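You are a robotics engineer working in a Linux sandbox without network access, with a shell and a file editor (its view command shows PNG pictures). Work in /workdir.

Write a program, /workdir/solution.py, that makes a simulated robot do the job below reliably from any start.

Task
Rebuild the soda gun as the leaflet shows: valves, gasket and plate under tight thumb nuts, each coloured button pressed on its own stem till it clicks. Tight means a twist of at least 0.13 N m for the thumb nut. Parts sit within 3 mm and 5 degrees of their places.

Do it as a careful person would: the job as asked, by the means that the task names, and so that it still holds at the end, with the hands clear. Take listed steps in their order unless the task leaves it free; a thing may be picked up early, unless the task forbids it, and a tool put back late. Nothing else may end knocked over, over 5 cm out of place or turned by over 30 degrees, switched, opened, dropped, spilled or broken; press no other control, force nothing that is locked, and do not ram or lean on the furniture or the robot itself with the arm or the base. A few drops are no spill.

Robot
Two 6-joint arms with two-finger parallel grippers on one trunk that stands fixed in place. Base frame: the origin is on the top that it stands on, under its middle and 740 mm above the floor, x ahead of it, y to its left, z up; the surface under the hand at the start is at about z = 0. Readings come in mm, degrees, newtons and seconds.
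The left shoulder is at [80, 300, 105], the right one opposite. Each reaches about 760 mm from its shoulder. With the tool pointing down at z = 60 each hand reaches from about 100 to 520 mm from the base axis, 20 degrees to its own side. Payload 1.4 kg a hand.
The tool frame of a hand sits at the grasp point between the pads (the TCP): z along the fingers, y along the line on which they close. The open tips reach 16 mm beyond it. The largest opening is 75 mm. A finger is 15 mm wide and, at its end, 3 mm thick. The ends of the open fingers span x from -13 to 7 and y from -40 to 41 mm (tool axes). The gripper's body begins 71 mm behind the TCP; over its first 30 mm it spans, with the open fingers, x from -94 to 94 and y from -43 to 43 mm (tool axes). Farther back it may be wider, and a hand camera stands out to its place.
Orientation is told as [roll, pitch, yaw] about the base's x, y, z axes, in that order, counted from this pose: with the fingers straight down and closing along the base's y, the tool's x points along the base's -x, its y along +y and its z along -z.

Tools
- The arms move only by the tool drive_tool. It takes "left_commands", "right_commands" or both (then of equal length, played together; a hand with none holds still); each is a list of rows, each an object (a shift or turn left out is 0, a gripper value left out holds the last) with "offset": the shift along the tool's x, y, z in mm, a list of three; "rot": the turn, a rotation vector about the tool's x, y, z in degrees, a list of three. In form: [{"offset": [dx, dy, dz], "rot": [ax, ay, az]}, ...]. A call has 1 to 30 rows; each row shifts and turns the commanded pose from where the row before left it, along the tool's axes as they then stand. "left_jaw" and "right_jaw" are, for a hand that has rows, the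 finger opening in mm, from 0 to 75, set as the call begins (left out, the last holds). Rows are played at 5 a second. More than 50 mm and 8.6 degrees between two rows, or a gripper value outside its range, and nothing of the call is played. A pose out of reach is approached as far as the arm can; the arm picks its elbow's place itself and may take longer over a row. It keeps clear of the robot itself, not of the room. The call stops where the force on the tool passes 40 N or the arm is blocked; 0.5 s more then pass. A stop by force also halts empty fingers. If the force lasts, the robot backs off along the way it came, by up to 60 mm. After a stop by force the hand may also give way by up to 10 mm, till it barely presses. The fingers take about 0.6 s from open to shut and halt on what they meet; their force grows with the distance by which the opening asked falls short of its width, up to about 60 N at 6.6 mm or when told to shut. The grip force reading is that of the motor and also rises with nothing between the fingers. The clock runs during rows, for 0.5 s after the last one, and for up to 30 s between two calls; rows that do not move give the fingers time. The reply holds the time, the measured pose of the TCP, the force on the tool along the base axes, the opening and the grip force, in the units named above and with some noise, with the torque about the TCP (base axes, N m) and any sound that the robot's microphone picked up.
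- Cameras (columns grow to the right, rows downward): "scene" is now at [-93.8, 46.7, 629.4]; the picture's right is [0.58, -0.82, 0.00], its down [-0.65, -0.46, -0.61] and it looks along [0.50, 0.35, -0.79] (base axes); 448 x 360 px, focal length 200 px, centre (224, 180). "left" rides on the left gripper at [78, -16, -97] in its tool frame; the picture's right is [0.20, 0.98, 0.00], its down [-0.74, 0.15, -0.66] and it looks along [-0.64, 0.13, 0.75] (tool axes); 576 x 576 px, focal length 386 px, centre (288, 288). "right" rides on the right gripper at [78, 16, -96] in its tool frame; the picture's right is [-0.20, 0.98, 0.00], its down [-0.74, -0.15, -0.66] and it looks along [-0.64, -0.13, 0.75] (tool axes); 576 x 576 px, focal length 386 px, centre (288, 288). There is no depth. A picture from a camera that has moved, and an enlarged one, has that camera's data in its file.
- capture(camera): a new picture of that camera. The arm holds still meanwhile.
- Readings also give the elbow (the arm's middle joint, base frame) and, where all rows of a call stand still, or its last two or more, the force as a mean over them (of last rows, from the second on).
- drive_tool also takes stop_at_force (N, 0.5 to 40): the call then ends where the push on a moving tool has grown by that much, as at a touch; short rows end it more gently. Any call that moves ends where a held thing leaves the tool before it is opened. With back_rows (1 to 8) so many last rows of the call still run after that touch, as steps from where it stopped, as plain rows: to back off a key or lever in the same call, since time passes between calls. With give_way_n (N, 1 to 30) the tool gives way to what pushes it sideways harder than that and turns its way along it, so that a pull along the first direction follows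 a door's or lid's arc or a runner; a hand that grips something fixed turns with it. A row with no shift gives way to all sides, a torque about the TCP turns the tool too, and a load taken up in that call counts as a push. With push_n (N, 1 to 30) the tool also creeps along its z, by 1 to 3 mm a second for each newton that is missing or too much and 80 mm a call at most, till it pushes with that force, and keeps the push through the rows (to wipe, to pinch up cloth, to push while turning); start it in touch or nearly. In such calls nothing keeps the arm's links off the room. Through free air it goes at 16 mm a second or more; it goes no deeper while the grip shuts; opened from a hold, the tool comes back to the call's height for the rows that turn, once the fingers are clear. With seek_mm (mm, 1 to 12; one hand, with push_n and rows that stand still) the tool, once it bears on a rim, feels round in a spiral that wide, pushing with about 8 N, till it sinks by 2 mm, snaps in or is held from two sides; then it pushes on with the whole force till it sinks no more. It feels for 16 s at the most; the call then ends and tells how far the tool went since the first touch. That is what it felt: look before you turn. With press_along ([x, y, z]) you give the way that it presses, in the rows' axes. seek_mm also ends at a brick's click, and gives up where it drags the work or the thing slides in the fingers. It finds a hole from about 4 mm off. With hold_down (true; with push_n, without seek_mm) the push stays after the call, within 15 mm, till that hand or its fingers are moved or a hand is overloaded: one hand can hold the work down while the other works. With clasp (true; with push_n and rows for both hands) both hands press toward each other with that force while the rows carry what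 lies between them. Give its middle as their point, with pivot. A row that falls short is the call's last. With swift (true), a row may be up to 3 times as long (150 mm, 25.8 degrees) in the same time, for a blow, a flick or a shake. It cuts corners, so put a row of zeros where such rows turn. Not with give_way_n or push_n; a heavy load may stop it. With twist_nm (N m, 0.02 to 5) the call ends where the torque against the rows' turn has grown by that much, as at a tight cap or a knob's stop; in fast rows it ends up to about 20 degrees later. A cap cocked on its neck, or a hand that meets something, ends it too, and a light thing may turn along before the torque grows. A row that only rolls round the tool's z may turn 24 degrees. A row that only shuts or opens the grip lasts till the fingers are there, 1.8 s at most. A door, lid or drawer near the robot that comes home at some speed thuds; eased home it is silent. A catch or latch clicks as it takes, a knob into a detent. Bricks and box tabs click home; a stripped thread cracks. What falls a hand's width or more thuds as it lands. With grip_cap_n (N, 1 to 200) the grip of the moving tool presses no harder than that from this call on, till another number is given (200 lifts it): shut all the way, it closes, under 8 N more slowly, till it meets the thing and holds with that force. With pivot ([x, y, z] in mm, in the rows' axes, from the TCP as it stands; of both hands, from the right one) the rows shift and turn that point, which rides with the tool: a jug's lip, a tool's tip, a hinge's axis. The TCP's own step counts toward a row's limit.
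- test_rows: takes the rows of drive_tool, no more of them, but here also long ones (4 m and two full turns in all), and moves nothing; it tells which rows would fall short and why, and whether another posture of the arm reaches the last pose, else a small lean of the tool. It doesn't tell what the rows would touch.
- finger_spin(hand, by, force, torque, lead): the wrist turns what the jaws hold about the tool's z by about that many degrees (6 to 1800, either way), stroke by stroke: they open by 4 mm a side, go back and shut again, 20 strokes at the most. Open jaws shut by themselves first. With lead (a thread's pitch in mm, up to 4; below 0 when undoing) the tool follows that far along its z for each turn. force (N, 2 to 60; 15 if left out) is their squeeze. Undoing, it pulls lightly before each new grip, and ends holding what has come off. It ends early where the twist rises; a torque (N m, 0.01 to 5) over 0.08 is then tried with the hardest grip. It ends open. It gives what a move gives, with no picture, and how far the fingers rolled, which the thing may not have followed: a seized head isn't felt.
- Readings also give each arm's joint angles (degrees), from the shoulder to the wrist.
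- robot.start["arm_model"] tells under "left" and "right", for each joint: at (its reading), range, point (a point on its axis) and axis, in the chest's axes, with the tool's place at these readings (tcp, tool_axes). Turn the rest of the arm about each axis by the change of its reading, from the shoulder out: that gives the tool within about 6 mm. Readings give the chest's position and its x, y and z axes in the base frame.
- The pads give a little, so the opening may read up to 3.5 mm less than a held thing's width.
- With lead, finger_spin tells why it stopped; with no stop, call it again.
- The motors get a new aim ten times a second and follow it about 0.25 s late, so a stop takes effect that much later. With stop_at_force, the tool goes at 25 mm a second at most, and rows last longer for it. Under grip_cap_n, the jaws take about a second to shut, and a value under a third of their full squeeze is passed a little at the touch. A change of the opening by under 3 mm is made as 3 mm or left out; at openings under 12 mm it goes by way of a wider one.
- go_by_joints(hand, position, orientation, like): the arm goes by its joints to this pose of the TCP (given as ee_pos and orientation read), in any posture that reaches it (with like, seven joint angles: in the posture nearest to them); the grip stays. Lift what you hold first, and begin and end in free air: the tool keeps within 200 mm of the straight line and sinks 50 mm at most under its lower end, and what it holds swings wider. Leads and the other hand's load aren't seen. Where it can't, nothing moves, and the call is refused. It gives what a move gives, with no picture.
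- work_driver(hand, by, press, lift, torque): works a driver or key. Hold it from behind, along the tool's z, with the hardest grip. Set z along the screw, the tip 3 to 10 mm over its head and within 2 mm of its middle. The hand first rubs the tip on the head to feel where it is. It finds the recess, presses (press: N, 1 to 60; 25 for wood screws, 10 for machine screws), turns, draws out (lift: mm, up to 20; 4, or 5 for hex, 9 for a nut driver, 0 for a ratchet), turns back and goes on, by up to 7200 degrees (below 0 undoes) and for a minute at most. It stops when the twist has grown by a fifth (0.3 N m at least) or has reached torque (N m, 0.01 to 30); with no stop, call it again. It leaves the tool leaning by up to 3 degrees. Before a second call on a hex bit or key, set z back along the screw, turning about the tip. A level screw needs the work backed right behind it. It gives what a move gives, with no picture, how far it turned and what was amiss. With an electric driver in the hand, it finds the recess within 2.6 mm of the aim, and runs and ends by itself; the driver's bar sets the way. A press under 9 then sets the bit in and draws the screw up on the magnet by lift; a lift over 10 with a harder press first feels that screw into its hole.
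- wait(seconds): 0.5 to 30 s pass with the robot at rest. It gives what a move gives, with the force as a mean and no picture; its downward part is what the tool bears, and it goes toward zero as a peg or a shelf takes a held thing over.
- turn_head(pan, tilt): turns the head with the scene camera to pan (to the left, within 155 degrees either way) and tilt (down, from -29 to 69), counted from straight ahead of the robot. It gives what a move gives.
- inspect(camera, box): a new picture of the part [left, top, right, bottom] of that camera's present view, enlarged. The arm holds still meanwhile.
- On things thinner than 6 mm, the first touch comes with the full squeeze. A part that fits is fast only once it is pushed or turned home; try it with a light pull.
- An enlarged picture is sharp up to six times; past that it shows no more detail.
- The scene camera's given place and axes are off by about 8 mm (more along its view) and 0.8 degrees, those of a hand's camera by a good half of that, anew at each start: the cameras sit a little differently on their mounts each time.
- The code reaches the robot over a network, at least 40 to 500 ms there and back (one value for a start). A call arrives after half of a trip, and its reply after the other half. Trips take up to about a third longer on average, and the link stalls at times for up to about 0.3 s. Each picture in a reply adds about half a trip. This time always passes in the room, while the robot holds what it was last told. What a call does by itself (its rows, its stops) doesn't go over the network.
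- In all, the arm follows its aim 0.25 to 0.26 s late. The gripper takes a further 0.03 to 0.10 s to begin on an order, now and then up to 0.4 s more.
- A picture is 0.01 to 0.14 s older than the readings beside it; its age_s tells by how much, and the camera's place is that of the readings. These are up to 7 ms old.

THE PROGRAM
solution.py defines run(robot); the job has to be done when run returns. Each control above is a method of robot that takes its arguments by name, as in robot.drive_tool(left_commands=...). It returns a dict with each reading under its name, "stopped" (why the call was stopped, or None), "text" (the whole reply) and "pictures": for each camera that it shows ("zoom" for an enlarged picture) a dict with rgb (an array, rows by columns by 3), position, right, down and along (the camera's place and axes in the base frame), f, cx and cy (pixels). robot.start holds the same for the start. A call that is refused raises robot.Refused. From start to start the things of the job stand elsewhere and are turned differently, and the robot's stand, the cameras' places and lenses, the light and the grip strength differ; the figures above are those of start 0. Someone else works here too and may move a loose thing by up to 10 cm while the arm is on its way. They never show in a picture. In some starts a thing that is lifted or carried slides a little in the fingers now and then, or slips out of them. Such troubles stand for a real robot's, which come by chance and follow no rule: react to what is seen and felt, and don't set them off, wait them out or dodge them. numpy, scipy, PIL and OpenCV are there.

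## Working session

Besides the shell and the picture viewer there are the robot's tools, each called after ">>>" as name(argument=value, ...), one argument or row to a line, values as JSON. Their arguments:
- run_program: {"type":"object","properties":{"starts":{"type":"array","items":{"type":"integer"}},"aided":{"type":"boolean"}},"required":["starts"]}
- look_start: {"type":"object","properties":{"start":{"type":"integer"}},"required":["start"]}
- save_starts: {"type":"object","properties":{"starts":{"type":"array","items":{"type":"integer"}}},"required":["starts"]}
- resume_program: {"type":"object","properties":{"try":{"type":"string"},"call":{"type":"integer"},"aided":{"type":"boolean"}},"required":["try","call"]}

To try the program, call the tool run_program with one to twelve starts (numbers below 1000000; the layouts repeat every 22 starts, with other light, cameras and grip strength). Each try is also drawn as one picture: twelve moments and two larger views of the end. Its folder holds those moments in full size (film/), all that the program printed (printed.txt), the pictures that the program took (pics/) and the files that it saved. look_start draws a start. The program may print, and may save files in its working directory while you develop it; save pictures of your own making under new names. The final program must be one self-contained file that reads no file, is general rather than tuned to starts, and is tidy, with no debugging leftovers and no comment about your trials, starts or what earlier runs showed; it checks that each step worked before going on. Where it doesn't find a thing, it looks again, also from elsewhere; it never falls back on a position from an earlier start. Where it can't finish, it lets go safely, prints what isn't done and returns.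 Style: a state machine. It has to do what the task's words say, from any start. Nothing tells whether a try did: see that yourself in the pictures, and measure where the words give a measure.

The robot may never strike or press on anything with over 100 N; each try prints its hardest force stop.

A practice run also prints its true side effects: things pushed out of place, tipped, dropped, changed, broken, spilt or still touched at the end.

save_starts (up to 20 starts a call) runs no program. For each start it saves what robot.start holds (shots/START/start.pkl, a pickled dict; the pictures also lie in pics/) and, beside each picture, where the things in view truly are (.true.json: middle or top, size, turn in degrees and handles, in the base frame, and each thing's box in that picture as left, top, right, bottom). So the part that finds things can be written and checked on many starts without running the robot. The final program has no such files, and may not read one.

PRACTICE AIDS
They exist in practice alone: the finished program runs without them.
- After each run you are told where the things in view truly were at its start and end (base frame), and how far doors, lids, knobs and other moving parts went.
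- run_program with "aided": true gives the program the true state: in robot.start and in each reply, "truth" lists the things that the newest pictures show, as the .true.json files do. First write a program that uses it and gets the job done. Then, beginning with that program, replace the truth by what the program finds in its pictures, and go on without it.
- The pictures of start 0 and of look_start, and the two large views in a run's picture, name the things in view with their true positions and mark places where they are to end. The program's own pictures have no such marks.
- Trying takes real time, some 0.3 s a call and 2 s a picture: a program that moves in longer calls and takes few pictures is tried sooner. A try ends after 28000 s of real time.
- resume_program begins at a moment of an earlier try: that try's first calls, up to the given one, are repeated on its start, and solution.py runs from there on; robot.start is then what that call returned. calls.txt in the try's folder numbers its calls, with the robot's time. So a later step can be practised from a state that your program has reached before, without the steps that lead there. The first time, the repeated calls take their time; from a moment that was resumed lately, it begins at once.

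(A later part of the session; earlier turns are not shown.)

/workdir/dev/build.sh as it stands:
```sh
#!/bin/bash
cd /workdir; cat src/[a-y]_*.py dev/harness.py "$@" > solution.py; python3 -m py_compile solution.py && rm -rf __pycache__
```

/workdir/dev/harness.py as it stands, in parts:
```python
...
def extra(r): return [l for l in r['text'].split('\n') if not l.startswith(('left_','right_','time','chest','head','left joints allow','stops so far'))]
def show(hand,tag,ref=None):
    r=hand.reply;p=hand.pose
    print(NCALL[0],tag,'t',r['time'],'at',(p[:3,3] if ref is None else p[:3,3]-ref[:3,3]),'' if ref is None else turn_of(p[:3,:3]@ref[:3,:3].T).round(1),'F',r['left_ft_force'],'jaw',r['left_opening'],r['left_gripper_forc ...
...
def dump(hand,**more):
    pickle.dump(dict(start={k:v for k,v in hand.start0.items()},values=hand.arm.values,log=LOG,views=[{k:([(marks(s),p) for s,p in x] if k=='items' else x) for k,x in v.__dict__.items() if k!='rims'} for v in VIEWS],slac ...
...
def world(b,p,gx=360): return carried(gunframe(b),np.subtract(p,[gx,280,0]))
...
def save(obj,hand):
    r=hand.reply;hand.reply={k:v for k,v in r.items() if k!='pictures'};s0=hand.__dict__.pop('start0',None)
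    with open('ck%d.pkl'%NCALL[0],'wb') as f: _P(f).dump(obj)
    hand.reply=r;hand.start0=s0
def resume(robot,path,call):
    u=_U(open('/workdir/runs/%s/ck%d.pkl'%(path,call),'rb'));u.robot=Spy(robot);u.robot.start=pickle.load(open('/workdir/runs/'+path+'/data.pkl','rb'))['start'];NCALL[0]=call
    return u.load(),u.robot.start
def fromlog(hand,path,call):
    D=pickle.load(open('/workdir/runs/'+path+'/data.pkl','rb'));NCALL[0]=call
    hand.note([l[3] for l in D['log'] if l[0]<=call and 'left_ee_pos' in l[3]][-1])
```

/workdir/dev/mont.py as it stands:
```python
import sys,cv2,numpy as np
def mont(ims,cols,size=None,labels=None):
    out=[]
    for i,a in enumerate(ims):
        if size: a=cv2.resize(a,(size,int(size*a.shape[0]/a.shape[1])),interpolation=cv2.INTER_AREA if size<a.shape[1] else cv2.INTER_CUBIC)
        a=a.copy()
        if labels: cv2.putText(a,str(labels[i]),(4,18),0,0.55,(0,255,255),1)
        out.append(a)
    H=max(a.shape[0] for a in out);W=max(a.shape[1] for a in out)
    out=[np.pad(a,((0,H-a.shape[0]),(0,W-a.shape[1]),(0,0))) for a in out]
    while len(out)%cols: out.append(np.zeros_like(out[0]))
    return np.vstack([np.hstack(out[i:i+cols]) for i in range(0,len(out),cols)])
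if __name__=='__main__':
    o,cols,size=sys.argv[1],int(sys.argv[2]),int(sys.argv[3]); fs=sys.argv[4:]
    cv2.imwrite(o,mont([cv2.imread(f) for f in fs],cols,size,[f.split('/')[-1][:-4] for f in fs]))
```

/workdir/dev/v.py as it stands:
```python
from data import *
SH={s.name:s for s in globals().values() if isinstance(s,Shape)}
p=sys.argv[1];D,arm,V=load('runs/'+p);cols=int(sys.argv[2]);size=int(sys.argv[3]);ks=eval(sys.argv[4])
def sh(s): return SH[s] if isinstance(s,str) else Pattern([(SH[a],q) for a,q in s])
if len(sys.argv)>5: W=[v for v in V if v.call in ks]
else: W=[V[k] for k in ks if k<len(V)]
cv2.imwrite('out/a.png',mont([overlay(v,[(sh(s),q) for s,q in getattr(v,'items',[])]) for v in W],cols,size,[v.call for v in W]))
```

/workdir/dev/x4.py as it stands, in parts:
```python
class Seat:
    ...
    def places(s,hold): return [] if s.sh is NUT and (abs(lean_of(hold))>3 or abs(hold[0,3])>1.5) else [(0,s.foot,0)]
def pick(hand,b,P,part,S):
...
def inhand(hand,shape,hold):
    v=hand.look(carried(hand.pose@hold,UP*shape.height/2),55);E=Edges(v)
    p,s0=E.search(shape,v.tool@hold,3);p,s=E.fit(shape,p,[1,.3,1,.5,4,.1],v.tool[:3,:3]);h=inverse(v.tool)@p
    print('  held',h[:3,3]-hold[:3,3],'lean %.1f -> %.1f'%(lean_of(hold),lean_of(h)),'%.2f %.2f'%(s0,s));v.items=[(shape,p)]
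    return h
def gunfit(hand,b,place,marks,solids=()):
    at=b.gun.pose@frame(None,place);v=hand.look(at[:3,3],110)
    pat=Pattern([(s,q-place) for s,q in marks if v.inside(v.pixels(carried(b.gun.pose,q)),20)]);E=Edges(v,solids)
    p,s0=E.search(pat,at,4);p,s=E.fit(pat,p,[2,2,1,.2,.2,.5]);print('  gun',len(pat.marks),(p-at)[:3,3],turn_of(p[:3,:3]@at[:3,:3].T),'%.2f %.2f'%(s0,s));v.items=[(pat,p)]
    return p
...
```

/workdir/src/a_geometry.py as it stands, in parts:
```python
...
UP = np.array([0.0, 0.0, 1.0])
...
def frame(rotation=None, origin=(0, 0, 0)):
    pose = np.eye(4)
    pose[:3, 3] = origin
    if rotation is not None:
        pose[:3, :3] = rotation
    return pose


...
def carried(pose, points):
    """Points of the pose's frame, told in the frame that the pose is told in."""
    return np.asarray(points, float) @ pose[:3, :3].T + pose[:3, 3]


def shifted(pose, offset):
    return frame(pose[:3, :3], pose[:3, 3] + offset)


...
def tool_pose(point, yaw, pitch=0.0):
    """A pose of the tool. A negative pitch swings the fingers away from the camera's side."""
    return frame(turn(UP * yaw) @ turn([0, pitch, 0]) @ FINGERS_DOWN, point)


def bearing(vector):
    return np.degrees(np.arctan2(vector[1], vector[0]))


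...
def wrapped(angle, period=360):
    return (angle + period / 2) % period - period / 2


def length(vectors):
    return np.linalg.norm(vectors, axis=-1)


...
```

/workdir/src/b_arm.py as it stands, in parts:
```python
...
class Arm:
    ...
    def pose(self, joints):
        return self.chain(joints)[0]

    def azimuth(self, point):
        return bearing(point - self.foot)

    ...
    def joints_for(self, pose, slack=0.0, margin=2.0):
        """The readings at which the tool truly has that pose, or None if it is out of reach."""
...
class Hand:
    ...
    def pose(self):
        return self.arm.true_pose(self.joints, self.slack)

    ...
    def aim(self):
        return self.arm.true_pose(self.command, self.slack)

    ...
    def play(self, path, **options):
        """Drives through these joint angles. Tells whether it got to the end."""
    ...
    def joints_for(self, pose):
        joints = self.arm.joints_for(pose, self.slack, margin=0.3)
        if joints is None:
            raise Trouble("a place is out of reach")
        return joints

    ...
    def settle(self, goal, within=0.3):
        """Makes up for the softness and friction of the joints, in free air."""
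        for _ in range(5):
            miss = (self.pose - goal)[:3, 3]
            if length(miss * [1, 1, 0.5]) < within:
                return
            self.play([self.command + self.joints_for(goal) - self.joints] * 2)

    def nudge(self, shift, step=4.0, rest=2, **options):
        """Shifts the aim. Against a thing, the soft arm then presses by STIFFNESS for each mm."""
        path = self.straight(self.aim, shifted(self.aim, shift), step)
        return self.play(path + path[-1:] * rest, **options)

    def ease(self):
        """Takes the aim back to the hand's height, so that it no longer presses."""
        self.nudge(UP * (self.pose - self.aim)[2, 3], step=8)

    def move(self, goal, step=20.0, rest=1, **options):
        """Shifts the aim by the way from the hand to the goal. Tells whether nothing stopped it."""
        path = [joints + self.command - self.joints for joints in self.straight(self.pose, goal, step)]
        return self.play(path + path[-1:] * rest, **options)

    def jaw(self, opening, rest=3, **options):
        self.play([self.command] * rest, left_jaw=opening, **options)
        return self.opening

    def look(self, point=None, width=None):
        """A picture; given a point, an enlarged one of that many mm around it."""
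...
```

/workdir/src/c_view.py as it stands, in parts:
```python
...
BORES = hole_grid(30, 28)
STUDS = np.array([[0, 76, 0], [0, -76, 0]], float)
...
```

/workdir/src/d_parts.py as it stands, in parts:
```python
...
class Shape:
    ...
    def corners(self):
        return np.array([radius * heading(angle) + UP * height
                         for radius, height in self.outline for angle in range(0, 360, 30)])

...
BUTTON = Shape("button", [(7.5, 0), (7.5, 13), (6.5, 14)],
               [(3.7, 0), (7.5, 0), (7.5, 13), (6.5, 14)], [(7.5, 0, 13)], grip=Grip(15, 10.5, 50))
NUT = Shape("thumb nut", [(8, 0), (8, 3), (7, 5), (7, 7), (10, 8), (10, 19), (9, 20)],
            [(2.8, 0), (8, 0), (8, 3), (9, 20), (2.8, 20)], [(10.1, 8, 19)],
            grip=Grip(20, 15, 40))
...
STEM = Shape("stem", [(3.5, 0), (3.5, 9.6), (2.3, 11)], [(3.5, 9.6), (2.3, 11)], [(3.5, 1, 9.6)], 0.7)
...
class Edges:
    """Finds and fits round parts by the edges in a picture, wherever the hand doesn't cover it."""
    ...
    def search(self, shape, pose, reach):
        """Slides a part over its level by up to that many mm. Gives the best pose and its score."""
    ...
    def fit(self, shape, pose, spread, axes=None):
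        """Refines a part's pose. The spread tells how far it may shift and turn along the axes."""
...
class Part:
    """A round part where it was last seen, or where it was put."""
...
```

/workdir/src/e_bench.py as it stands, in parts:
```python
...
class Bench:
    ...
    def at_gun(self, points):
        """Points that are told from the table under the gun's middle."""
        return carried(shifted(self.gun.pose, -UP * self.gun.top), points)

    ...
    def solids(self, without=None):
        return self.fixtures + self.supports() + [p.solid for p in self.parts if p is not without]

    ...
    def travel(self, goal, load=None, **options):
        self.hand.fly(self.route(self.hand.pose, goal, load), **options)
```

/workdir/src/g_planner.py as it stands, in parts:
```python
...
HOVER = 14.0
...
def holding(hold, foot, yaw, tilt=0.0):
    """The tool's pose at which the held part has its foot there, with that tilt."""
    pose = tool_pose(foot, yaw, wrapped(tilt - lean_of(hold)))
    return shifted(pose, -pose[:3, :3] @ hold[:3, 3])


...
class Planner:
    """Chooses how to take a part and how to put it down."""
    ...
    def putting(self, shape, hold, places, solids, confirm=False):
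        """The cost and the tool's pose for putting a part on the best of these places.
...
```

```bash
cd /workdir; cat > dev/x7.py <<'E'
def run(robot):
    (hand,b),st=resume(robot,'018_start0',349);hand.start0=st; P=Planner(b);fromlog(hand,'020_start0',463)
    foot=b.at_gun(STUDS[0]+UP*72.5);az=hand.arm.azimuth(foot)
    def T(): return hand.reply['left_wrist_torque'],(hand.command-hand.joints).round(1)
    def roll(z,s0,s1,step=7,rest=1,**o):
        path=[hand.joints_for(tool_pose(foot+UP*(23+z),az+s)) for s in np.linspace(s0,s1,int(abs(s1-s0)/step)+2)[1:]]
        return hand.play(path+path[-1:]*rest,**o)
    def spin(): return wrapped(bearing(hand.pose[:3,1])-90-az)
    def angle():
        v=hand.look(foot+UP*12,40)
    try:
        hand.settle(tool_pose(foot+UP*23,az+80))
        hand.jaw(0,rest=6,grip_cap_n=200);s=80
        for k in range(40):
            ok=roll(0,s,s-4,rest=3);s-=4;print(s,'%.1f'%spin(),hand.pose[:3,3]-foot-UP*23,*T(),hand.reply['left_mean force'],hand.opening,hand.reply['left_gripper_force'],extra(hand.reply))
            if k%4==0: angle()
            if not ok or abs(hand.reply['left_wrist_torque'][2])>1.0 or 'crack' in hand.reply['text']: break
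    finally:
        dump(hand,panels={p.name:p.pose for p in b.panels})
E
dev/build.sh dev/x4.py dev/x7.py
```

```text
(no output)
```

>>> resume_program(
  try="020_start0",
  call=463,
)

```text
start 0: the program ran to its end; ended at 926 s after 56 calls; force stops 0; side effects: gun nut1 is still touched; picture: runs/021_start0/film.png
truly, at the start (base frame, mm): valve spool middle [417.0, 306.0, 19.0], turned 62.0 degrees; valve spool middle [502.0, 554.0, 19.0], turned 111.0 degrees; valve spool middle [485.0, 513.0, 19.0], turned -64.0 degrees; gun gasket middle [475.0, 329.0, 13.0], turned -89.0 degrees; button plate middle [458.0, 100.0, 14.0], turned -87.0 degrees; thumb nut middle [218.0, 182.0, 10.0], turned 172.0 degrees; bar torch middle [398.0, -389.0, 54.0], turned -30.0 degrees; snuffer lid middle [475.0, -245.0, 35.0], turned -90.0 degrees; serving slate middle [360.0, -225.0, 9.0], turned -90.0 degrees; gasket rest middle [475.0, 329.0, 6.0], turned -89.0 degrees; brass chimney middle [255.0, -255.0, 14.0], turned -90.0 degrees; valve holder middle [370.0, 495.0, 9.0], turned -90.0 degrees; rim seal middle [255.0, -155.0, 6.0], turned -90.0 degrees; soda gun leaflet middle [632.0, 274.0, 133.0], turned -90.0 degrees; smoke top middle [475.0, -105.0, 18.0], turned -90.0 degrees; plate rest middle [458.0, 100.0, 6.0], turned -87.0 degrees
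truly, at the end (base frame, mm): valve spool middle [375.0, 294.0, 65.0], turned 140.0 degrees; valve spool middle [375.0, 322.0, 65.0], turned 65.0 degrees; valve spool middle [345.0, 266.0, 65.0], turned -18.0 degrees; valve spool middle [345.0, 322.0, 65.0], turned 86.0 degrees; valve spool middle [345.0, 294.0, 65.0], turned -91.0 degrees; valve spool middle [375.0, 266.0, 65.0], turned 48.0 degrees; gun gasket middle [359.0, 280.0, 67.0], turned -90.0 degrees; button plate middle [360.0, 279.0, 70.0], turned -90.0 degrees; thumb nut middle [360.0, 356.0, 82.0], turned 155.0 degrees; orange button middle [471.0, 570.0, 7.0], turned -172.0 degrees; bar torch middle [398.0, -389.0, 54.0], turned -30.0 degrees; snuffer lid middle [475.0, -245.0, 35.0], turned -90.0 degrees; serving slate middle [360.0, -225.0, 9.0], turned -90.0 degrees; gasket rest middle [475.0, 329.0, 6.0], turned -89.0 degrees; valve holder middle [370.0, 495.0, 9.0], turned -90.0 degrees; brass chimney middle [255.0, -255.0, 14.0], turned -90.0 degrees
 -0.3  0.5  0.2 -4.4] [-0.03, -0.72, -0.23] 19.1 60.3 []
4 9.1 [1.15 0.24 0.42] [0.25, 0.21, 0.57] [ 0.7  0.3 -0.2  0.4  0.1 -4.4] [0.29, -1.01, -0.45] 19.1 60.4 []
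0 4.7 [ 0.77 -0.05  0.45] [0.22, 0.12, 0.48] [ 0.6  0.3 -0.2  0.4  0.1 -4.1] [0.89, -0.47, -0.28] 19.3 60.0 []
-4 0.7 [0.25 0.22 0.39] [0.05, 0.07, 0.5] [ 0.7  0.3 -0.3  0.4  0.3 -4. ] [1.14, 0.38, -0.06] 19.3 60.3 []
-8 -4.1 [-0.14  0.26  0.09] [0.3, 0.08, 0.35] [ 0.6  0.3 -0.3  0.4  0.2 -3.3] [2.37, -0.51, 0.39] 19.3 59.9 []
-12 -8.9 [0.31 0.39 0.12] [0.21, 0.04, 0.3] [ 0.6  0.1 -0.1  0.3  0.4 -2.5] [1.83, -0.26, 0.97] 19.1 59.3 []
-16 -13.0 [0.94 0.43 0.19] [0.2, 0.12, 0.24] [ 0.6  0.1  0.   0.3  0.5 -2.4] [2.18, -0.23, 0.3] 18.9 59.6 []
-20 -16.5 [ 1.58  0.32 -0.1 ] [-0.03, -0.1, 0.27] [ 0.6  0.   0.1  0.5  0.4 -2.9] [3.0, -0.75, 1.3] 18.9 59.7 []
-24 -19.3 [1.17 0.19 0.06] [0.15, 0.0, 0.52] [ 0.8  0.2 -0.1  0.6  0.5 -3.9] [1.99, -0.84, 0.68] 18.9 59.8 []
-28 -22.6 [1.36 0.07 0.12] [0.15, -0.04, 0.61] [ 0.8  0.2 -0.   0.7  0.5 -4.6] [2.49, -0.92, 0.43] 19.1 59.7 []
-32 -27.2 [0.87 0.04 0.  ] [0.11, -0.1, 0.54] [ 0.7  0.5 -0.5  1.1  0.3 -4.1] [2.66, 0.01, 1.31] 19.1 60.0 []
-36 -31.6 [0.66 0.12 0.03] [0.02, -0.05, 0.49] [ 0.7  0.2 -0.2  0.7  0.4 -3.7] [0.66, 0.01, 0.81] 19.3 59.7 []
-40 -36.1 [0.23 0.2  0.09] [0.1, -0.05, 0.39] [ 0.6  0.2 -0.1  0.6  0.4 -3.3] [1.45, -0.46, 0.83] 19.3 60.3 []
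-44 -41.0 [0.09 0.43 0.1 ] [0.02, -0.04, 0.31] [ 0.6  0.3 -0.3  0.6  0.5 -2.4] [1.06, -0.19, 0.81] 19.1 59.8 []
-48 -45.3 [0.55 0.3  0.08] [0.2, -0.16, 0.23] [ 0.6  0.2 -0.1  0.5  0.7 -2.1] [-0.43, -0.95, -0.15] 18.9 59.7 []
-52 -48.8 [1.22 0.07 0.18] [0.11, -0.05, 0.37] [ 0.6  0.3 -0.2  0.9  0.7 -2.6] [3.86, 0.0, 1.31] 18.9 60.1 []
-56 -51.6 [ 1.31 -0.29  0.23] [0.0, 0.1, 0.44] [ 0.6  0.2  0.   0.8  0.7 -3.7] [2.98, 0.07, 1.4] 18.9 60.0 []
-60 -55.3 [ 1.39 -0.43  0.21] [-0.03, 0.0, 0.57] [ 0.6  0.3 -0.1  1.   0.7 -4.1] [3.03, 0.22, 1.67] 19.1 60.3 []
-64 -59.2 [ 0.95 -0.1   0.16] [0.05, -0.09, 0.59] [ 0.8  0.   0.2  0.7  1.  -4. ] [2.09, -0.59, 1.53] 19.1 60.2 []
-68 -63.7 [0.61 0.39 0.15] [-0.03, -0.06, 0.49] [ 0.9  0.2  0.   0.8  1.  -3.4] [0.87, -0.57, 1.04] 19.3 60.0 []
-72 -68.1 [0.47 0.9  0.23] [-0.1, -0.06, 0.42] [ 0.9  0.4 -0.2  1.   1.  -3. ] [2.15, 0.25, 1.22] 19.3 60.1 []
-76 -72.7 [0.26 1.01 0.14] [-0.07, -0.01, 0.35] [ 0.7  0.2 -0.1  0.7  0.7 -2.5] [2.74, 0.58, 0.94] 19.1 59.3 []
-80 -77.3 [0.53 0.6  0.1 ] [-0.27, 0.06, 0.26] [ 0.6  0.1  0.1  0.5  0.7 -2.1] [2.18, -0.12, 0.67] 19.1 59.7 []
```

```bash
cd /workdir; cut -c1-230 runs/021_start0/printed.txt | head -30
```

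```text
76 77.9 [0.27 0.73 0.05] [-0.01, 0.28, 0.09] [ 0.4  0.4 -0.4  0.3  0.2 -1.6] [1.66, -0.59, -0.17] 19.1 59.6 []
72 74.2 [ 0.33  1.03 -0.09] [-0.06, 0.34, 0.13] [ 0.5  0.6 -0.8  0.6  0.5 -1.7] [0.33, -1.12, 0.22] 19.1 59.7 []
68 70.2 [ 0.29  1.33 -0.12] [0.07, 0.34, 0.14] [ 0.5  0.6 -0.8  0.7  0.5 -1.6] [-0.05, -1.56, -0.23] 19.1 59.9 []
64 66.1 [ 0.33  1.07 -0.06] [-0.05, 0.2, 0.13] [ 0.6  0.5 -0.7  0.6  0.6 -1.5] [-1.32, -1.36, -0.84] 19.1 59.8 []
60 62.1 [ 0.38  1.02 -0.11] [0.06, 0.11, 0.12] [ 0.6  0.4 -0.6  0.5  0.6 -1.5] [-1.71, -1.12, -1.12] 19.1 60.6 []
56 58.5 [ 0.41  0.97 -0.04] [0.11, 0.21, 0.15] [ 0.7  0.4 -0.5  0.4  0.7 -1.8] [-2.07, -1.27, -0.76] 19.1 60.0 []
52 54.9 [ 0.45  0.9  -0.05] [0.0, 0.35, 0.14] [ 0.7  0.4 -0.6  0.4  0.6 -2.2] [-0.64, -0.34, 0.09] 19.1 60.3 []
48 51.0 [0.9  0.61 0.01] [0.0, 0.34, 0.2] [ 0.6  0.3 -0.4  0.3  0.4 -2.4] [-0.27, 0.27, 0.5] 19.1 60.1 []
44 46.9 [0.84 0.64 0.09] [0.04, 0.34, 0.23] [ 0.5  0.2 -0.3  0.2  0.4 -2.4] [-1.4, -1.18, -0.37] 19.1 60.2 []
40 42.8 [1.18 0.77 0.12] [0.01, 0.3, 0.19] [ 0.4  0.3 -0.4  0.4  0.2 -2.4] [-0.45, -0.45, -0.36] 18.9 59.9 []
36 39.6 [1.04 1.2  0.5 ] [0.2, 0.34, 0.31] [ 0.6  0.6 -0.6  0.6  0.3 -3. ] [0.03, -1.12, -0.05] 18.9 60.2 []
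32 35.6 [1.24 1.23 0.48] [0.19, 0.34, 0.31] [ 0.7  0.4 -0.4  0.5  0.3 -2.9] [2.07, -0.66, 0.67] 18.9 59.7 []
28 32.2 [1.21 0.91 0.44] [0.09, 0.18, 0.41] [ 0.7  0.7 -0.8  0.8  0.2 -3.5] [-0.76, -0.9, -0.15] 18.9 60.1 []
24 28.1 [1.27 0.7  0.54] [0.13, 0.08, 0.43] [ 0.6  0.5 -0.5  0.5  0.2 -3.5] [0.23, -0.03, -0.32] 18.9 59.8 []
20 24.2 [1.37 0.72 0.53] [0.18, 0.22, 0.44] [ 0.7  0.3 -0.3  0.4  0.3 -3.5] [-0.87, -0.69, -0.34] 18.9 60.1 []
16 20.8 [1.46 0.76 0.45] [0.16, 0.14, 0.48] [ 0.8  0.5 -0.5  0.6  0.3 -4. ] [0.58, -0.72, 0.51] 18.9 59.8 []
12 16.9 [1.39 0.63 0.46] [0.05, 0.3, 0.53] [ 0.8  0.3 -0.3  0.5  0.2 -4.1] [-0.59, -0.53, 0.01] 19.1 59.6 []
8 13.2 [1.33 0.45 0.5 ] [0.06, 0.23, 0.52] [ 0.8  0.4 -0.3  0.5  0.2 -4.4] [-0.03, -0.72, -0.23] 19.1 60.3 []
4 9.1 [1.15 0.24 0.42] [0.25, 0.21, 0.57] [ 0.7  0.3 -0.2  0.4  0.1 -4.4] [0.29, -1.01, -0.45] 19.1 60.4 []
0 4.7 [ 0.77 -0.05  0.45] [0.22, 0.12, 0.48] [ 0.6  0.3 -0.2  0.4  0.1 -4.1] [0.89, -0.47, -0.28] 19.3 60.0 []
-4 0.7 [0.25 0.22 0.39] [0.05, 0.07, 0.5] [ 0.7  0.3 -0.3  0.4  0.3 -4. ] [1.14, 0.38, -0.06] 19.3 60.3 []
-8 -4.1 [-0.14  0.26  0.09] [0.3, 0.08, 0.35] [ 0.6  0.3 -0.3  0.4  0.2 -3.3] [2.37, -0.51, 0.39] 19.3 59.9 []
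-12 -8.9 [0.31 0.39 0.12] [0.21, 0.04, 0.3] [ 0.6  0.1 -0.1  0.3  0.4 -2.5] [1.83, -0.26, 0.97] 19.1 59.3 []
-16 -13.0 [0.94 0.43 0.19] [0.2, 0.12, 0.24] [ 0.6  0.1  0.   0.3  0.5 -2.4] [2.18, -0.23, 0.3] 18.9 59.6 []
-20 -16.5 [ 1.58  0.32 -0.1 ] [-0.03, -0.1, 0.27] [ 0.6  0.   0.1  0.5  0.4 -2.9] [3.0, -0.75, 1.3] 18.9 59.7 []
-24 -19.3 [1.17 0.19 0.06] [0.15, 0.0, 0.52] [ 0.8  0.2 -0.1  0.6  0.5 -3.9] [1.99, -0.84, 0.68] 18.9 59.8 []
-28 -22.6 [1.36 0.07 0.12] [0.15, -0.04, 0.61] [ 0.8  0.2 -0.   0.7  0.5 -4.6] [2.49, -0.92, 0.43] 19.1 59.7 []
-32 -27.2 [0.87 0.04 0.  ] [0.11, -0.1, 0.54] [ 0.7  0.5 -0.5  1.1  0.3 -4.1] [2.66, 0.01, 1.31] 19.1 60.0 []
-36 -31.6 [0.66 0.12 0.03] [0.02, -0.05, 0.49] [ 0.7  0.2 -0.2  0.7  0.4 -3.7] [0.66, 0.01, 0.81] 19.3 59.7 []
-40 -36.1 [0.23 0.2  0.09] [0.1, -0.05, 0.39] [ 0.6  0.2 -0.1  0.6  0.4 -3.3] [1.45, -0.46, 0.83] 19.3 60.3 []
```

```bash
cd /workdir; tail -1 runs/021_start0/calls.txt; cat > dev/x8.py <<'E'
def tighten(hand,foot):
    az=hand.arm.azimuth(foot)
    def spin(): return wrapped(bearing(hand.pose[:3,1])-90-az)
    def roll(s1,rest=1,**o):
        s0=wrapped(bearing(hand.aim[:3,1])-90-az)
        path=[hand.joints_for(tool_pose(foot+UP*24.5,az+s)) for s in np.linspace(s0,s1,int(abs(s1-s0)/7)+2)[1:]]
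        return hand.play(path+path[-1:]*rest,**o)
    for k in range(22):
        ok=roll(-85,twist_nm=0.25);print('  stroke',k,'%.1f'%spin(),hand.pose[:3,3]-foot-UP*24.5,hand.reply['left_wrist_torque'],hand.opening,extra(hand.reply))
        if not ok:
            for i in range(4):
                roll(wrapped(bearing(hand.aim[:3,1])-90-az)-4,rest=3);print('     %.1f'%spin(),hand.reply['left_wrist_torque'],(hand.command-hand.joints).round(1))
            roll(spin());hand.jaw(30);return
        hand.jaw(30);roll(85);hand.jaw(0,rest=5,grip_cap_n=200)
def run(robot):
    (hand,b),st=resume(robot,'018_start0',349);hand.start0=st; P=Planner(b);fromlog(hand,'021_start0',519)
    b.parts.remove(min([p for p in b.parts if p.shape is NUT],key=lambda p:length(p.middle-world(b,[218,182,10]))))
    b.parts.append(Part(NUT,frame(None,b.at_gun(STUDS[0]+UP*72.5)),home=True))
    try:
        hand.jaw(30);hand.nudge(UP*30,step=10);hand.command=hand.joints
        S=Seat(b,NUT,STUDS[1],72.5);part=min([p for p in b.parts if p.shape is NUT and not p.home],key=lambda p:-p.score)
        hold=pick(hand,b,P,part,S)
        c,pose=P.putting(NUT,hold,S.places(hold),b.solids(),True)
        b.travel(shifted(pose,UP*(13.5+HOVER)),carried(hold,NUT.corners()))
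        hold=inhand(hand,NUT,hold);hand.look(S.foot+UP*8,40)
        goal=holding(hold,S.foot,bearing(pose[:3,1])-90)
        hand.move(shifted(goal,UP*16),step=4);hand.settle(shifted(goal,UP*16));hand.nudge(-UP*16,step=2);show(hand,'  down',goal)
        hand.ease();tighten(hand,S.foot);hand.nudge(UP*30,step=10);b.parts.append(Part(NUT,frame(None,S.foot),home=True))
        foot=b.at_gun(STUDS[0]+UP*72.5);b.travel(tool_pose(foot+UP*24.5,hand.arm.azimuth(foot)));hand.jaw(0,rest=5,grip_cap_n=200);tighten(hand,foot);hand.nudge(UP*30,step=10)
        save((hand,b),hand)
        for name,k in (('white',3),('yellow',2),('green',1)):
            S=Seat(b,BUTTON,BORES[k],75);part=[p for p in b.parts if p.kind==name][0]
            hold=pick(hand,b,P,part,S)
            c,pose=P.putting(BUTTON,hold,S.places(hold),b.solids(),True)
            b.travel(shifted(pose,UP*(8.5+HOVER)),carried(hold,BUTTON.corners()))
            hold=inhand(hand,BUTTON,hold)
            gunfit(hand,b,BORES[k],[(STEM,q+UP*6.5) for q in BORES[:k+1]]+[(STEM,q+UP*6.5) for q in BORES[4:]],[Part(BUTTON,hand.pose@hold).solid]);hand.look(S.foot+UP*5,40)
            goal=holding(hold,S.foot,bearing(pose[:3,1])-90)
            hand.move(shifted(goal,UP*11),step=4);hand.settle(shifted(goal,UP*11))
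            for d in (3,3,3,3,4,4,4,4,4,4,4,4,4,4):
                hand.nudge(-UP*d,step=2);show(hand,'  down %.0f'%(hand.aim-goal)[2,3],goal)
                if 'click' in hand.reply['text']: break
            hand.nudge(-UP*6,step=2);show(hand,'  more',goal);inhand(hand,BUTTON,hold)
            hand.ease();hand.jaw(23);hand.nudge(UP*25,step=10)
            v=hand.look(S.foot+UP*7,50);E=Edges(v);p,s=E.search(BUTTON,frame(None,S.foot),4);p,s=E.fit(BUTTON,p,[1,1,2,1,1,.1]);v.items=[(BUTTON,p)];print('   button',p[:3,3]-S.foot,'%.2f'%s)
            b.parts.append(Part(BUTTON,frame(None,S.foot),home=True))
    finally:
        dump(hand,panels={p.name:p.pose for p in b.panels})
E
dev/build.sh dev/x4.py dev/x8.py
```

```text
519 926.2 s drive_tool
```

>>> resume_program(
  try="021_start0",
  call=519,
)

```text
start 0: the program crashed; ended at 1278 s after 143 calls; force stops 0; side effects: none; picture: runs/022_start0/film.png
truly, at the start (base frame, mm): valve spool middle [417.0, 306.0, 19.0], turned 62.0 degrees; valve spool middle [502.0, 554.0, 19.0], turned 111.0 degrees; valve spool middle [485.0, 513.0, 19.0], turned -64.0 degrees; gun gasket middle [475.0, 329.0, 13.0], turned -89.0 degrees; button plate middle [458.0, 100.0, 14.0], turned -87.0 degrees; thumb nut middle [218.0, 182.0, 10.0], turned 172.0 degrees; bar torch middle [398.0, -389.0, 54.0], turned -30.0 degrees; snuffer lid middle [475.0, -245.0, 35.0], turned -90.0 degrees; serving slate middle [360.0, -225.0, 9.0], turned -90.0 degrees; gasket rest middle [475.0, 329.0, 6.0], turned -89.0 degrees; brass chimney middle [255.0, -255.0, 14.0], turned -90.0 degrees; valve holder middle [370.0, 495.0, 9.0], turned -90.0 degrees; rim seal middle [255.0, -155.0, 6.0], turned -90.0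 degrees; soda gun leaflet middle [632.0, 274.0, 133.0], turned -90.0 degrees; smoke top middle [475.0, -105.0, 18.0], turned -90.0 degrees; plate rest middle [458.0, 100.0, 6.0], turned -87.0 degrees
truly, at the end (base frame, mm): valve spool middle [375.0, 294.0, 65.0], turned 140.0 degrees; valve spool middle [375.0, 322.0, 65.0], turned 65.0 degrees; valve spool middle [345.0, 322.0, 65.0], turned 86.0 degrees; valve spool middle [345.0, 294.0, 65.0], turned -91.0 degrees; gun gasket middle [359.0, 280.0, 67.0], turned -90.0 degrees; button plate middle [360.0, 279.0, 70.0], turned -90.0 degrees; thumb nut middle [360.0, 204.0, 82.0], turned -8.0 degrees; thumb nut middle [360.0, 356.0, 82.0], turned 154.0 degrees; white button middle [375.0, 238.0, 83.0], turned -157.0 degrees; orange button middle [471.0, 570.0, 7.0], turned -172.0 degrees; purple button middle [271.0, 214.0, 7.0], turned 10.0 degrees; bar torch middle [398.0, -389.0, 54.0], turned -30.0 degrees; snuffer lid middle [475.0, -245.0, 35.0], turned -90.0 degrees; serving slate middle [360.0, -225.0, 9.0], turned -90.0 degrees; brass chimney middle [255.0, -255.0, 14.0], turned -90.0 degrees; gasket rest middle [475.0, 329.0, 6.0], turned -89.0 degrees
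 ] 1.10
626   at t 1216.3 at [0.68 0.39 0.04] [ 0.  -0.1  0. ] F [-0.1, 0.3, 0.6] jaw 27.1 0.0 
628   up t 1220.7 at [-1.42 -0.78 43.64] [-0.2  0.3  0.2] F [0.2, 0.8, -0.9] jaw 14.0 46.5 
  held [-0.08 -0.31  0.37] lean -0.0 -> 0.4 0.72 0.74
  gun 4 [-0.04 -0.47  0.08] [ 0.15 -0.47 -0.07] 0.77 0.81
640   down 11 t 1236.0 at [ 0.8  -0.7   9.64] [-0.  -0.3 -0.2] F [1.0, 0.0, -0.2] jaw 14.0 46.9 
641   down 8 t 1237.6 at [ 0.37 -0.62  6.03] [-0.  -0.2 -0.1] F [1.3, 0.2, 0.0] jaw 14.0 46.4 
642   down 5 t 1239.2 at [ 0.48 -0.61  4.41] [-0.  -0.3 -0.2] F [1.1, -1.0, 0.9] jaw 14.0 47.0 
643   down 2 t 1240.8 at [ 0.32 -0.58  2.11] [-0.1 -0.4 -0.2] F [1.4, -0.8, 1.4] jaw 14.0 46.7 
644   down -2 t 1242.4 at [ 0.36 -0.62  1.82] [-0.1 -0.5 -0.1] F [3.9, -1.5, 5.8] jaw 14.0 46.9 
645   down -6 t 1244.2 at [ 0.51 -0.47  0.66] [-0.1 -0.8 -0.2] F [3.5, -1.6, 8.2] jaw 14.0 47.1 ['heard: snap']
646   down -10 t 1245.8 at [ 0.3  -0.42  0.52] [-0.2 -1.3 -0.2] F [3.0, -1.1, 7.7] jaw 14.0 46.8 
647   down -14 t 1247.5 at [ 0.22 -0.43  0.35] [-0.2 -1.5 -0.2] F [3.0, -1.0, 10.5] jaw 14.0 46.9 
648   down -18 t 1249.1 at [ 0.09 -0.45  0.23] [-0.4 -2.2 -0.1] F [3.1, 0.0, 12.6] jaw 14.0 46.2 
649   down -22 t 1250.7 at [ 0.21 -0.49  0.04] [-0.4 -2.2 -0.1] F [2.0, 0.1, 14.4] jaw 14.0 46.3 
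650   down -26 t 1252.3 at [ 0.21 -0.49 -0.15] [-0.4 -2.4 -0.1] F [2.5, -1.1, 16.6] jaw 14.0 46.7 
651   down -30 t 1253.9 at [ 0.35 -0.56 -0.22] [-0.5 -2.7 -0.1] F [1.9, 0.2, 18.8] jaw 14.0 46.2 
652   down -34 t 1255.5 at [ 0.12 -0.52 -0.45] [-0.6 -3.3 -0.1] F [0.4, -1.1, 19.0] jaw 14.0 46.3 
653   down -38 t 1257.1 at [-0.1  -0.52 -0.83] [-0.6 -3.5 -0. ] F [1.4, 0.9, 20.7] jaw 14.0 46.2 
654   more t 1258.9 at [-0.36 -0.45 -1.19] [-0.7 -3.8 -0.1] F [1.1, 1.0, 23.8] jaw 14.0 45.8 
  held [ 0.13  0.05 -0.24] lean 0.4 -> 3.6 0.45 0.79
   button [-0.2  -0.09  1.78] 0.94
grasp yellow [298.09 260.81   7.  ] -129.32370581662323 8 0 0
  seen brown [-0.49 -4.79 -0.  ] 0.02
Traceback (most recent call last):
  File "solution.py", line 1527, in run
    hold=pick(hand,b,P,part,S)
  File "solution.py", line 1461, in pick
    if seen.score<0.6: b.parts.remove(part); raise Trouble('not there')
                                             ^^^^^^^^^^^^^^^^^^^^^^^^^^
<run_path>.Trouble: not there
```

```bash
cd /workdir; cut -c1-200 runs/022_start0/printed.txt | head -75
```

```text
grasp thumb nut [236.46 290.93  10.  ] 12.088471214014776 0 0 0
  seen thumb nut [ 0.84 -0.39  0.02] 1.01
530   at t 944.5 at [ 0.1  -0.15 -0.34] [-0.1  0.1 -0.1] F [0.2, -0.2, -0.3] jaw 32.9 0.0 
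532   up t 949.1 at [-0.99 -0.32 42.65] [-0.   0.2  0.2] F [0.0, -0.2, -1.1] jaw 19.1 35.4 
  held [-0.43 -0.53  0.25] lean 0.0 -> 0.1 1.03 1.04
543   down t 964.0 at [ 0.48 -0.58  4.63] [ 0.1 -0.3 -0.3] F [2.0, 0.4, 1.0] jaw 19.1 34.9 
  stroke 0 -84.6 [1.11 0.24 3.16] [-0.05, 0.14, 0.02] 19.1 []
  stroke 1 -84.0 [ 0.98  1.8  -4.77] [-0.12, -0.19, 0.0] 19.3 []
  stroke 2 -84.3 [ 1.32  1.92 -3.75] [0.16, 0.17, 0.08] 19.1 []
  stroke 3 -84.4 [ 1.08  1.9  -5.04] [0.08, -0.05, 0.05] 19.1 []
  stroke 4 -84.5 [ 1.04  1.84 -4.55] [0.0, 0.05, 0.03] 19.3 []
  stroke 5 -84.5 [ 0.69  1.33 -4.91] [0.02, -0.04, 0.03] 19.1 []
  stroke 6 -84.1 [ 1.25  1.8  -3.89] [-0.12, -0.29, 0.02] 19.3 []
  stroke 7 -83.7 [ 1.45  2.21 -3.85] [-0.11, -0.24, 0.08] 19.1 []
  stroke 8 -84.1 [ 1.07  0.58 -3.76] [0.1, 0.1, 0.06] 18.9 []
  stroke 9 -83.9 [ 1.39  1.38 -3.93] [0.17, 0.23, 0.08] 19.3 []
  stroke 10 -84.0 [ 1.12  1.52 -4.58] [-0.02, -0.29, 0.01] 19.1 []
  stroke 11 -84.0 [ 1.22  1.32 -4.11] [0.03, 0.02, 0.05] 19.1 []
  stroke 12 -84.3 [ 1.06  0.73 -3.71] [-0.06, 0.24, 0.05] 19.3 []
  stroke 13 4.6 [ 0.22  0.8  -3.69] [-0.07, 0.04, -0.08] 19.1 ['stopped in row 13 (left hand): the torque grew by the amount asked; the commanded pose is now the measured one']
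     3.2 [0.08, 0.01, 0.16] [ 0.4  0.1 -1.   0.8  0.1 -2.2]
     -0.2 [0.1, -0.07, 0.24] [ 0.4 -0.2 -0.6  0.5  0.1 -2.8]
     -4.2 [0.13, -0.09, 0.3] [ 0.4 -0.5 -0.2  0.2  0.  -2.8]
     -7.9 [0.22, -0.17, 0.32] [ 0.4 -0.6 -0.1  0.2  0.  -3.1]
  stroke 0 -1.1 [-0.04  0.57  1.31] [-0.1, 0.1, -0.11] 19.3 ['stopped in row 2 (left hand): the torque grew by the amount asked; the commanded pose is now the measured one']
     -1.7 [0.04, -0.02, 0.3] [ 0.3  0.3 -0.   0.  -0.1 -3.1]
     -4.4 [0.13, -0.06, 0.44] [ 0.5  0.1  0.2 -0.1 -0.1 -4.2]
     -8.5 [0.15, -0.02, 0.43] [ 0.6  0.   0.3 -0.2  0.  -4. ]
     -13.0 [0.08, -0.09, 0.36] [ 0.6 -0.   0.4 -0.3  0.1 -3.5]
grasp white [274.46 360.43   7.  ] 75.7608812446911 0 0 0
  seen white [ 0.63 -0.11  0.  ] 1.10
626   at t 1216.3 at [0.68 0.39 0.04] [ 0.  -0.1  0. ] F [-0.1, 0.3, 0.6] jaw 27.1 0.0 
628   up t 1220.7 at [-1.42 -0.78 43.64] [-0.2  0.3  0.2] F [0.2, 0.8, -0.9] jaw 14.0 46.5 
  held [-0.08 -0.31  0.37] lean -0.0 -> 0.4 0.72 0.74
  gun 4 [-0.04 -0.47  0.08] [ 0.15 -0.47 -0.07] 0.77 0.81
640   down 11 t 1236.0 at [ 0.8  -0.7   9.64] [-0.  -0.3 -0.2] F [1.0, 0.0, -0.2] jaw 14.0 46.9 
641   down 8 t 1237.6 at [ 0.37 -0.62  6.03] [-0.  -0.2 -0.1] F [1.3, 0.2, 0.0] jaw 14.0 46.4 
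642   down 5 t 1239.2 at [ 0.48 -0.61  4.41] [-0.  -0.3 -0.2] F [1.1, -1.0, 0.9] jaw 14.0 47.0 
643   down 2 t 1240.8 at [ 0.32 -0.58  2.11] [-0.1 -0.4 -0.2] F [1.4, -0.8, 1.4] jaw 14.0 46.7 
644   down -2 t 1242.4 at [ 0.36 -0.62  1.82] [-0.1 -0.5 -0.1] F [3.9, -1.5, 5.8] jaw 14.0 46.9 
645   down -6 t 1244.2 at [ 0.51 -0.47  0.66] [-0.1 -0.8 -0.2] F [3.5, -1.6, 8.2] jaw 14.0 47.1 ['heard: snap']
646   down -10 t 1245.8 at [ 0.3  -0.42  0.52] [-0.2 -1.3 -0.2] F [3.0, -1.1, 7.7] jaw 14.0 46.8 
647   down -14 t 1247.5 at [ 0.22 -0.43  0.35] [-0.2 -1.5 -0.2] F [3.0, -1.0, 10.5] jaw 14.0 46.9 
648   down -18 t 1249.1 at [ 0.09 -0.45  0.23] [-0.4 -2.2 -0.1] F [3.1, 0.0, 12.6] jaw 14.0 46.2 
649   down -22 t 1250.7 at [ 0.21 -0.49  0.04] [-0.4 -2.2 -0.1] F [2.0, 0.1, 14.4] jaw 14.0 46.3 
650   down -26 t 1252.3 at [ 0.21 -0.49 -0.15] [-0.4 -2.4 -0.1] F [2.5, -1.1, 16.6] jaw 14.0 46.7 
651   down -30 t 1253.9 at [ 0.35 -0.56 -0.22] [-0.5 -2.7 -0.1] F [1.9, 0.2, 18.8] jaw 14.0 46.2 
652   down -34 t 1255.5 at [ 0.12 -0.52 -0.45] [-0.6 -3.3 -0.1] F [0.4, -1.1, 19.0] jaw 14.0 46.3 
653   down -38 t 1257.1 at [-0.1  -0.52 -0.83] [-0.6 -3.5 -0. ] F [1.4, 0.9, 20.7] jaw 14.0 46.2 
654   more t 1258.9 at [-0.36 -0.45 -1.19] [-0.7 -3.8 -0.1] F [1.1, 1.0, 23.8] jaw 14.0 45.8 
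  held [ 0.13  0.05 -0.24] lean 0.4 -> 3.6 0.45 0.79
   button [-0.2  -0.09  1.78] 0.94
grasp yellow [298.09 260.81   7.  ] -129.32370581662323 8 0 0
  seen brown [-0.49 -4.79 -0.  ] 0.02
Traceback (most recent call last):
  File "solution.py", line 1527, in run
    hold=pick(hand,b,P,part,S)
  File "solution.py", line 1461, in pick
    if seen.score<0.6: b.parts.remove(part); raise Trouble('not there')
                                             ^^^^^^^^^^^^^^^^^^^^^^^^^^
<run_path>.Trouble: not there
```

```bash
cd /workdir; OMP_NUM_THREADS=1 python3 dev/v.py 022_start0 3 480 'range(4,10)'
```

```text
(no output)
```

View /workdir/out/a.png

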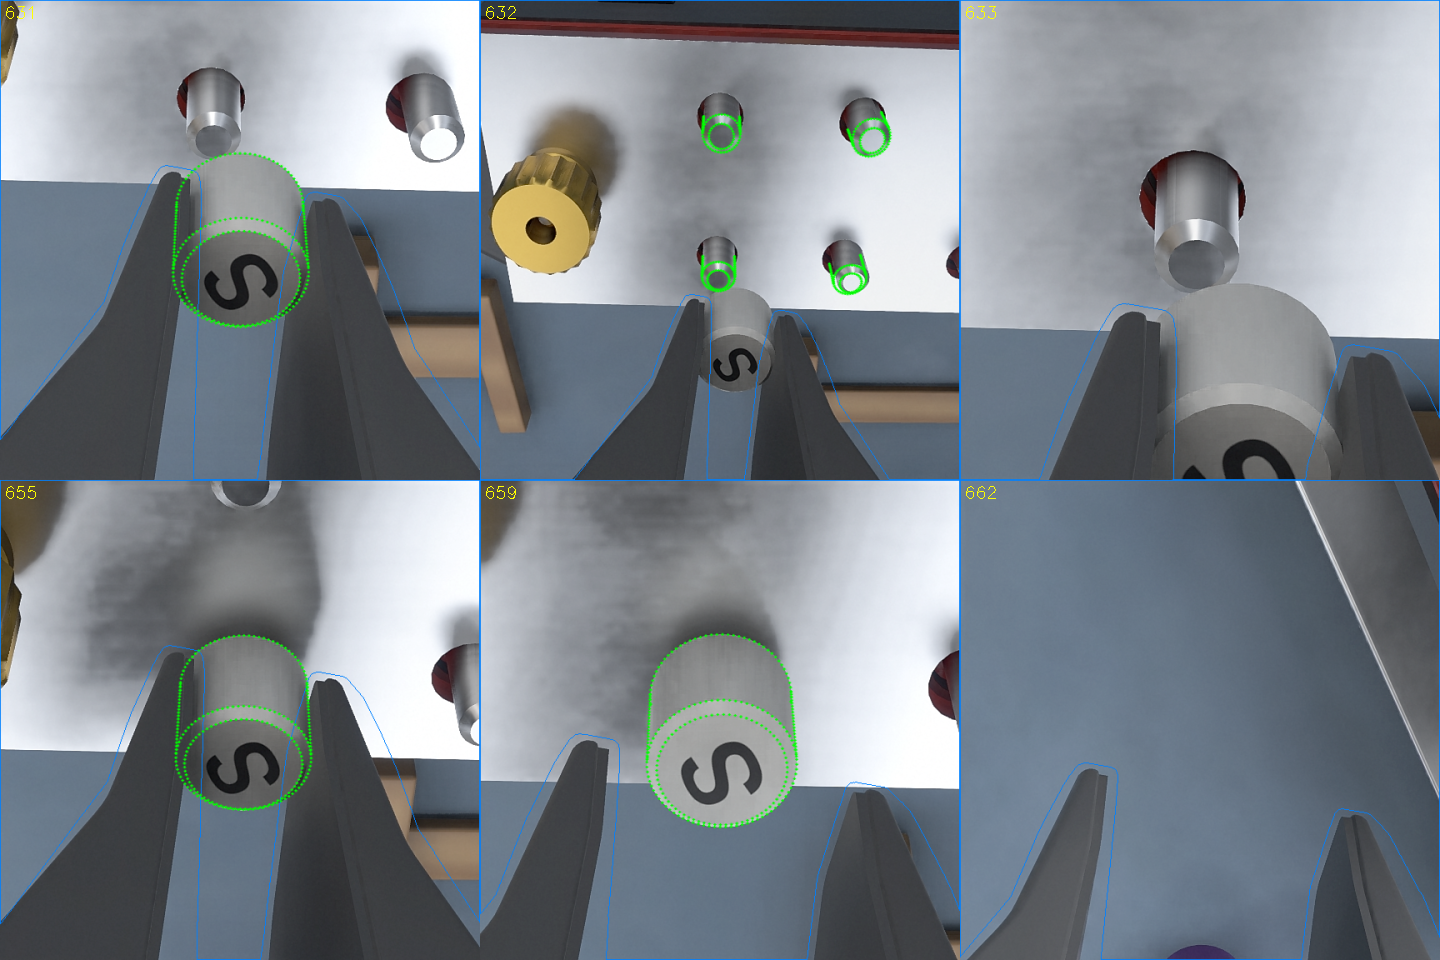

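```bash
cd /workdir; ls runs/022_start0/film; python3 - <<'E'
import cv2,glob,numpy as np,sys
sys.path.insert(0,'dev')
from mont import mont
fs=sorted(glob.glob('runs/022_start0/film/*.png'))
ims=[cv2.imread(f) for f in fs];print(ims[0].shape)
h,w=ims[0].shape[:2]
cv2.imwrite('out/a.png',mont([(255*(a[int(h*.3):int(h*.75),int(w*.3):int(w*.75)]/255.)**.7).astype(np.uint8) for a in [ims[0],ims[-4],ims[-3],ims[-2],ims[-1]]],3,600,[f.split('/')[-1] for f in [fs[0]]+fs[-4:]]))
E
```

```text
00_849s.png
01_894s.png
02_894s.png
03_941s.png
04_993s.png
05_1047s.png
06_1047s.png
07_1104s.png
08_1164s.png
09_1226s.png
10_1226s.png
11_1278s.png
(400, 640, 3)
```

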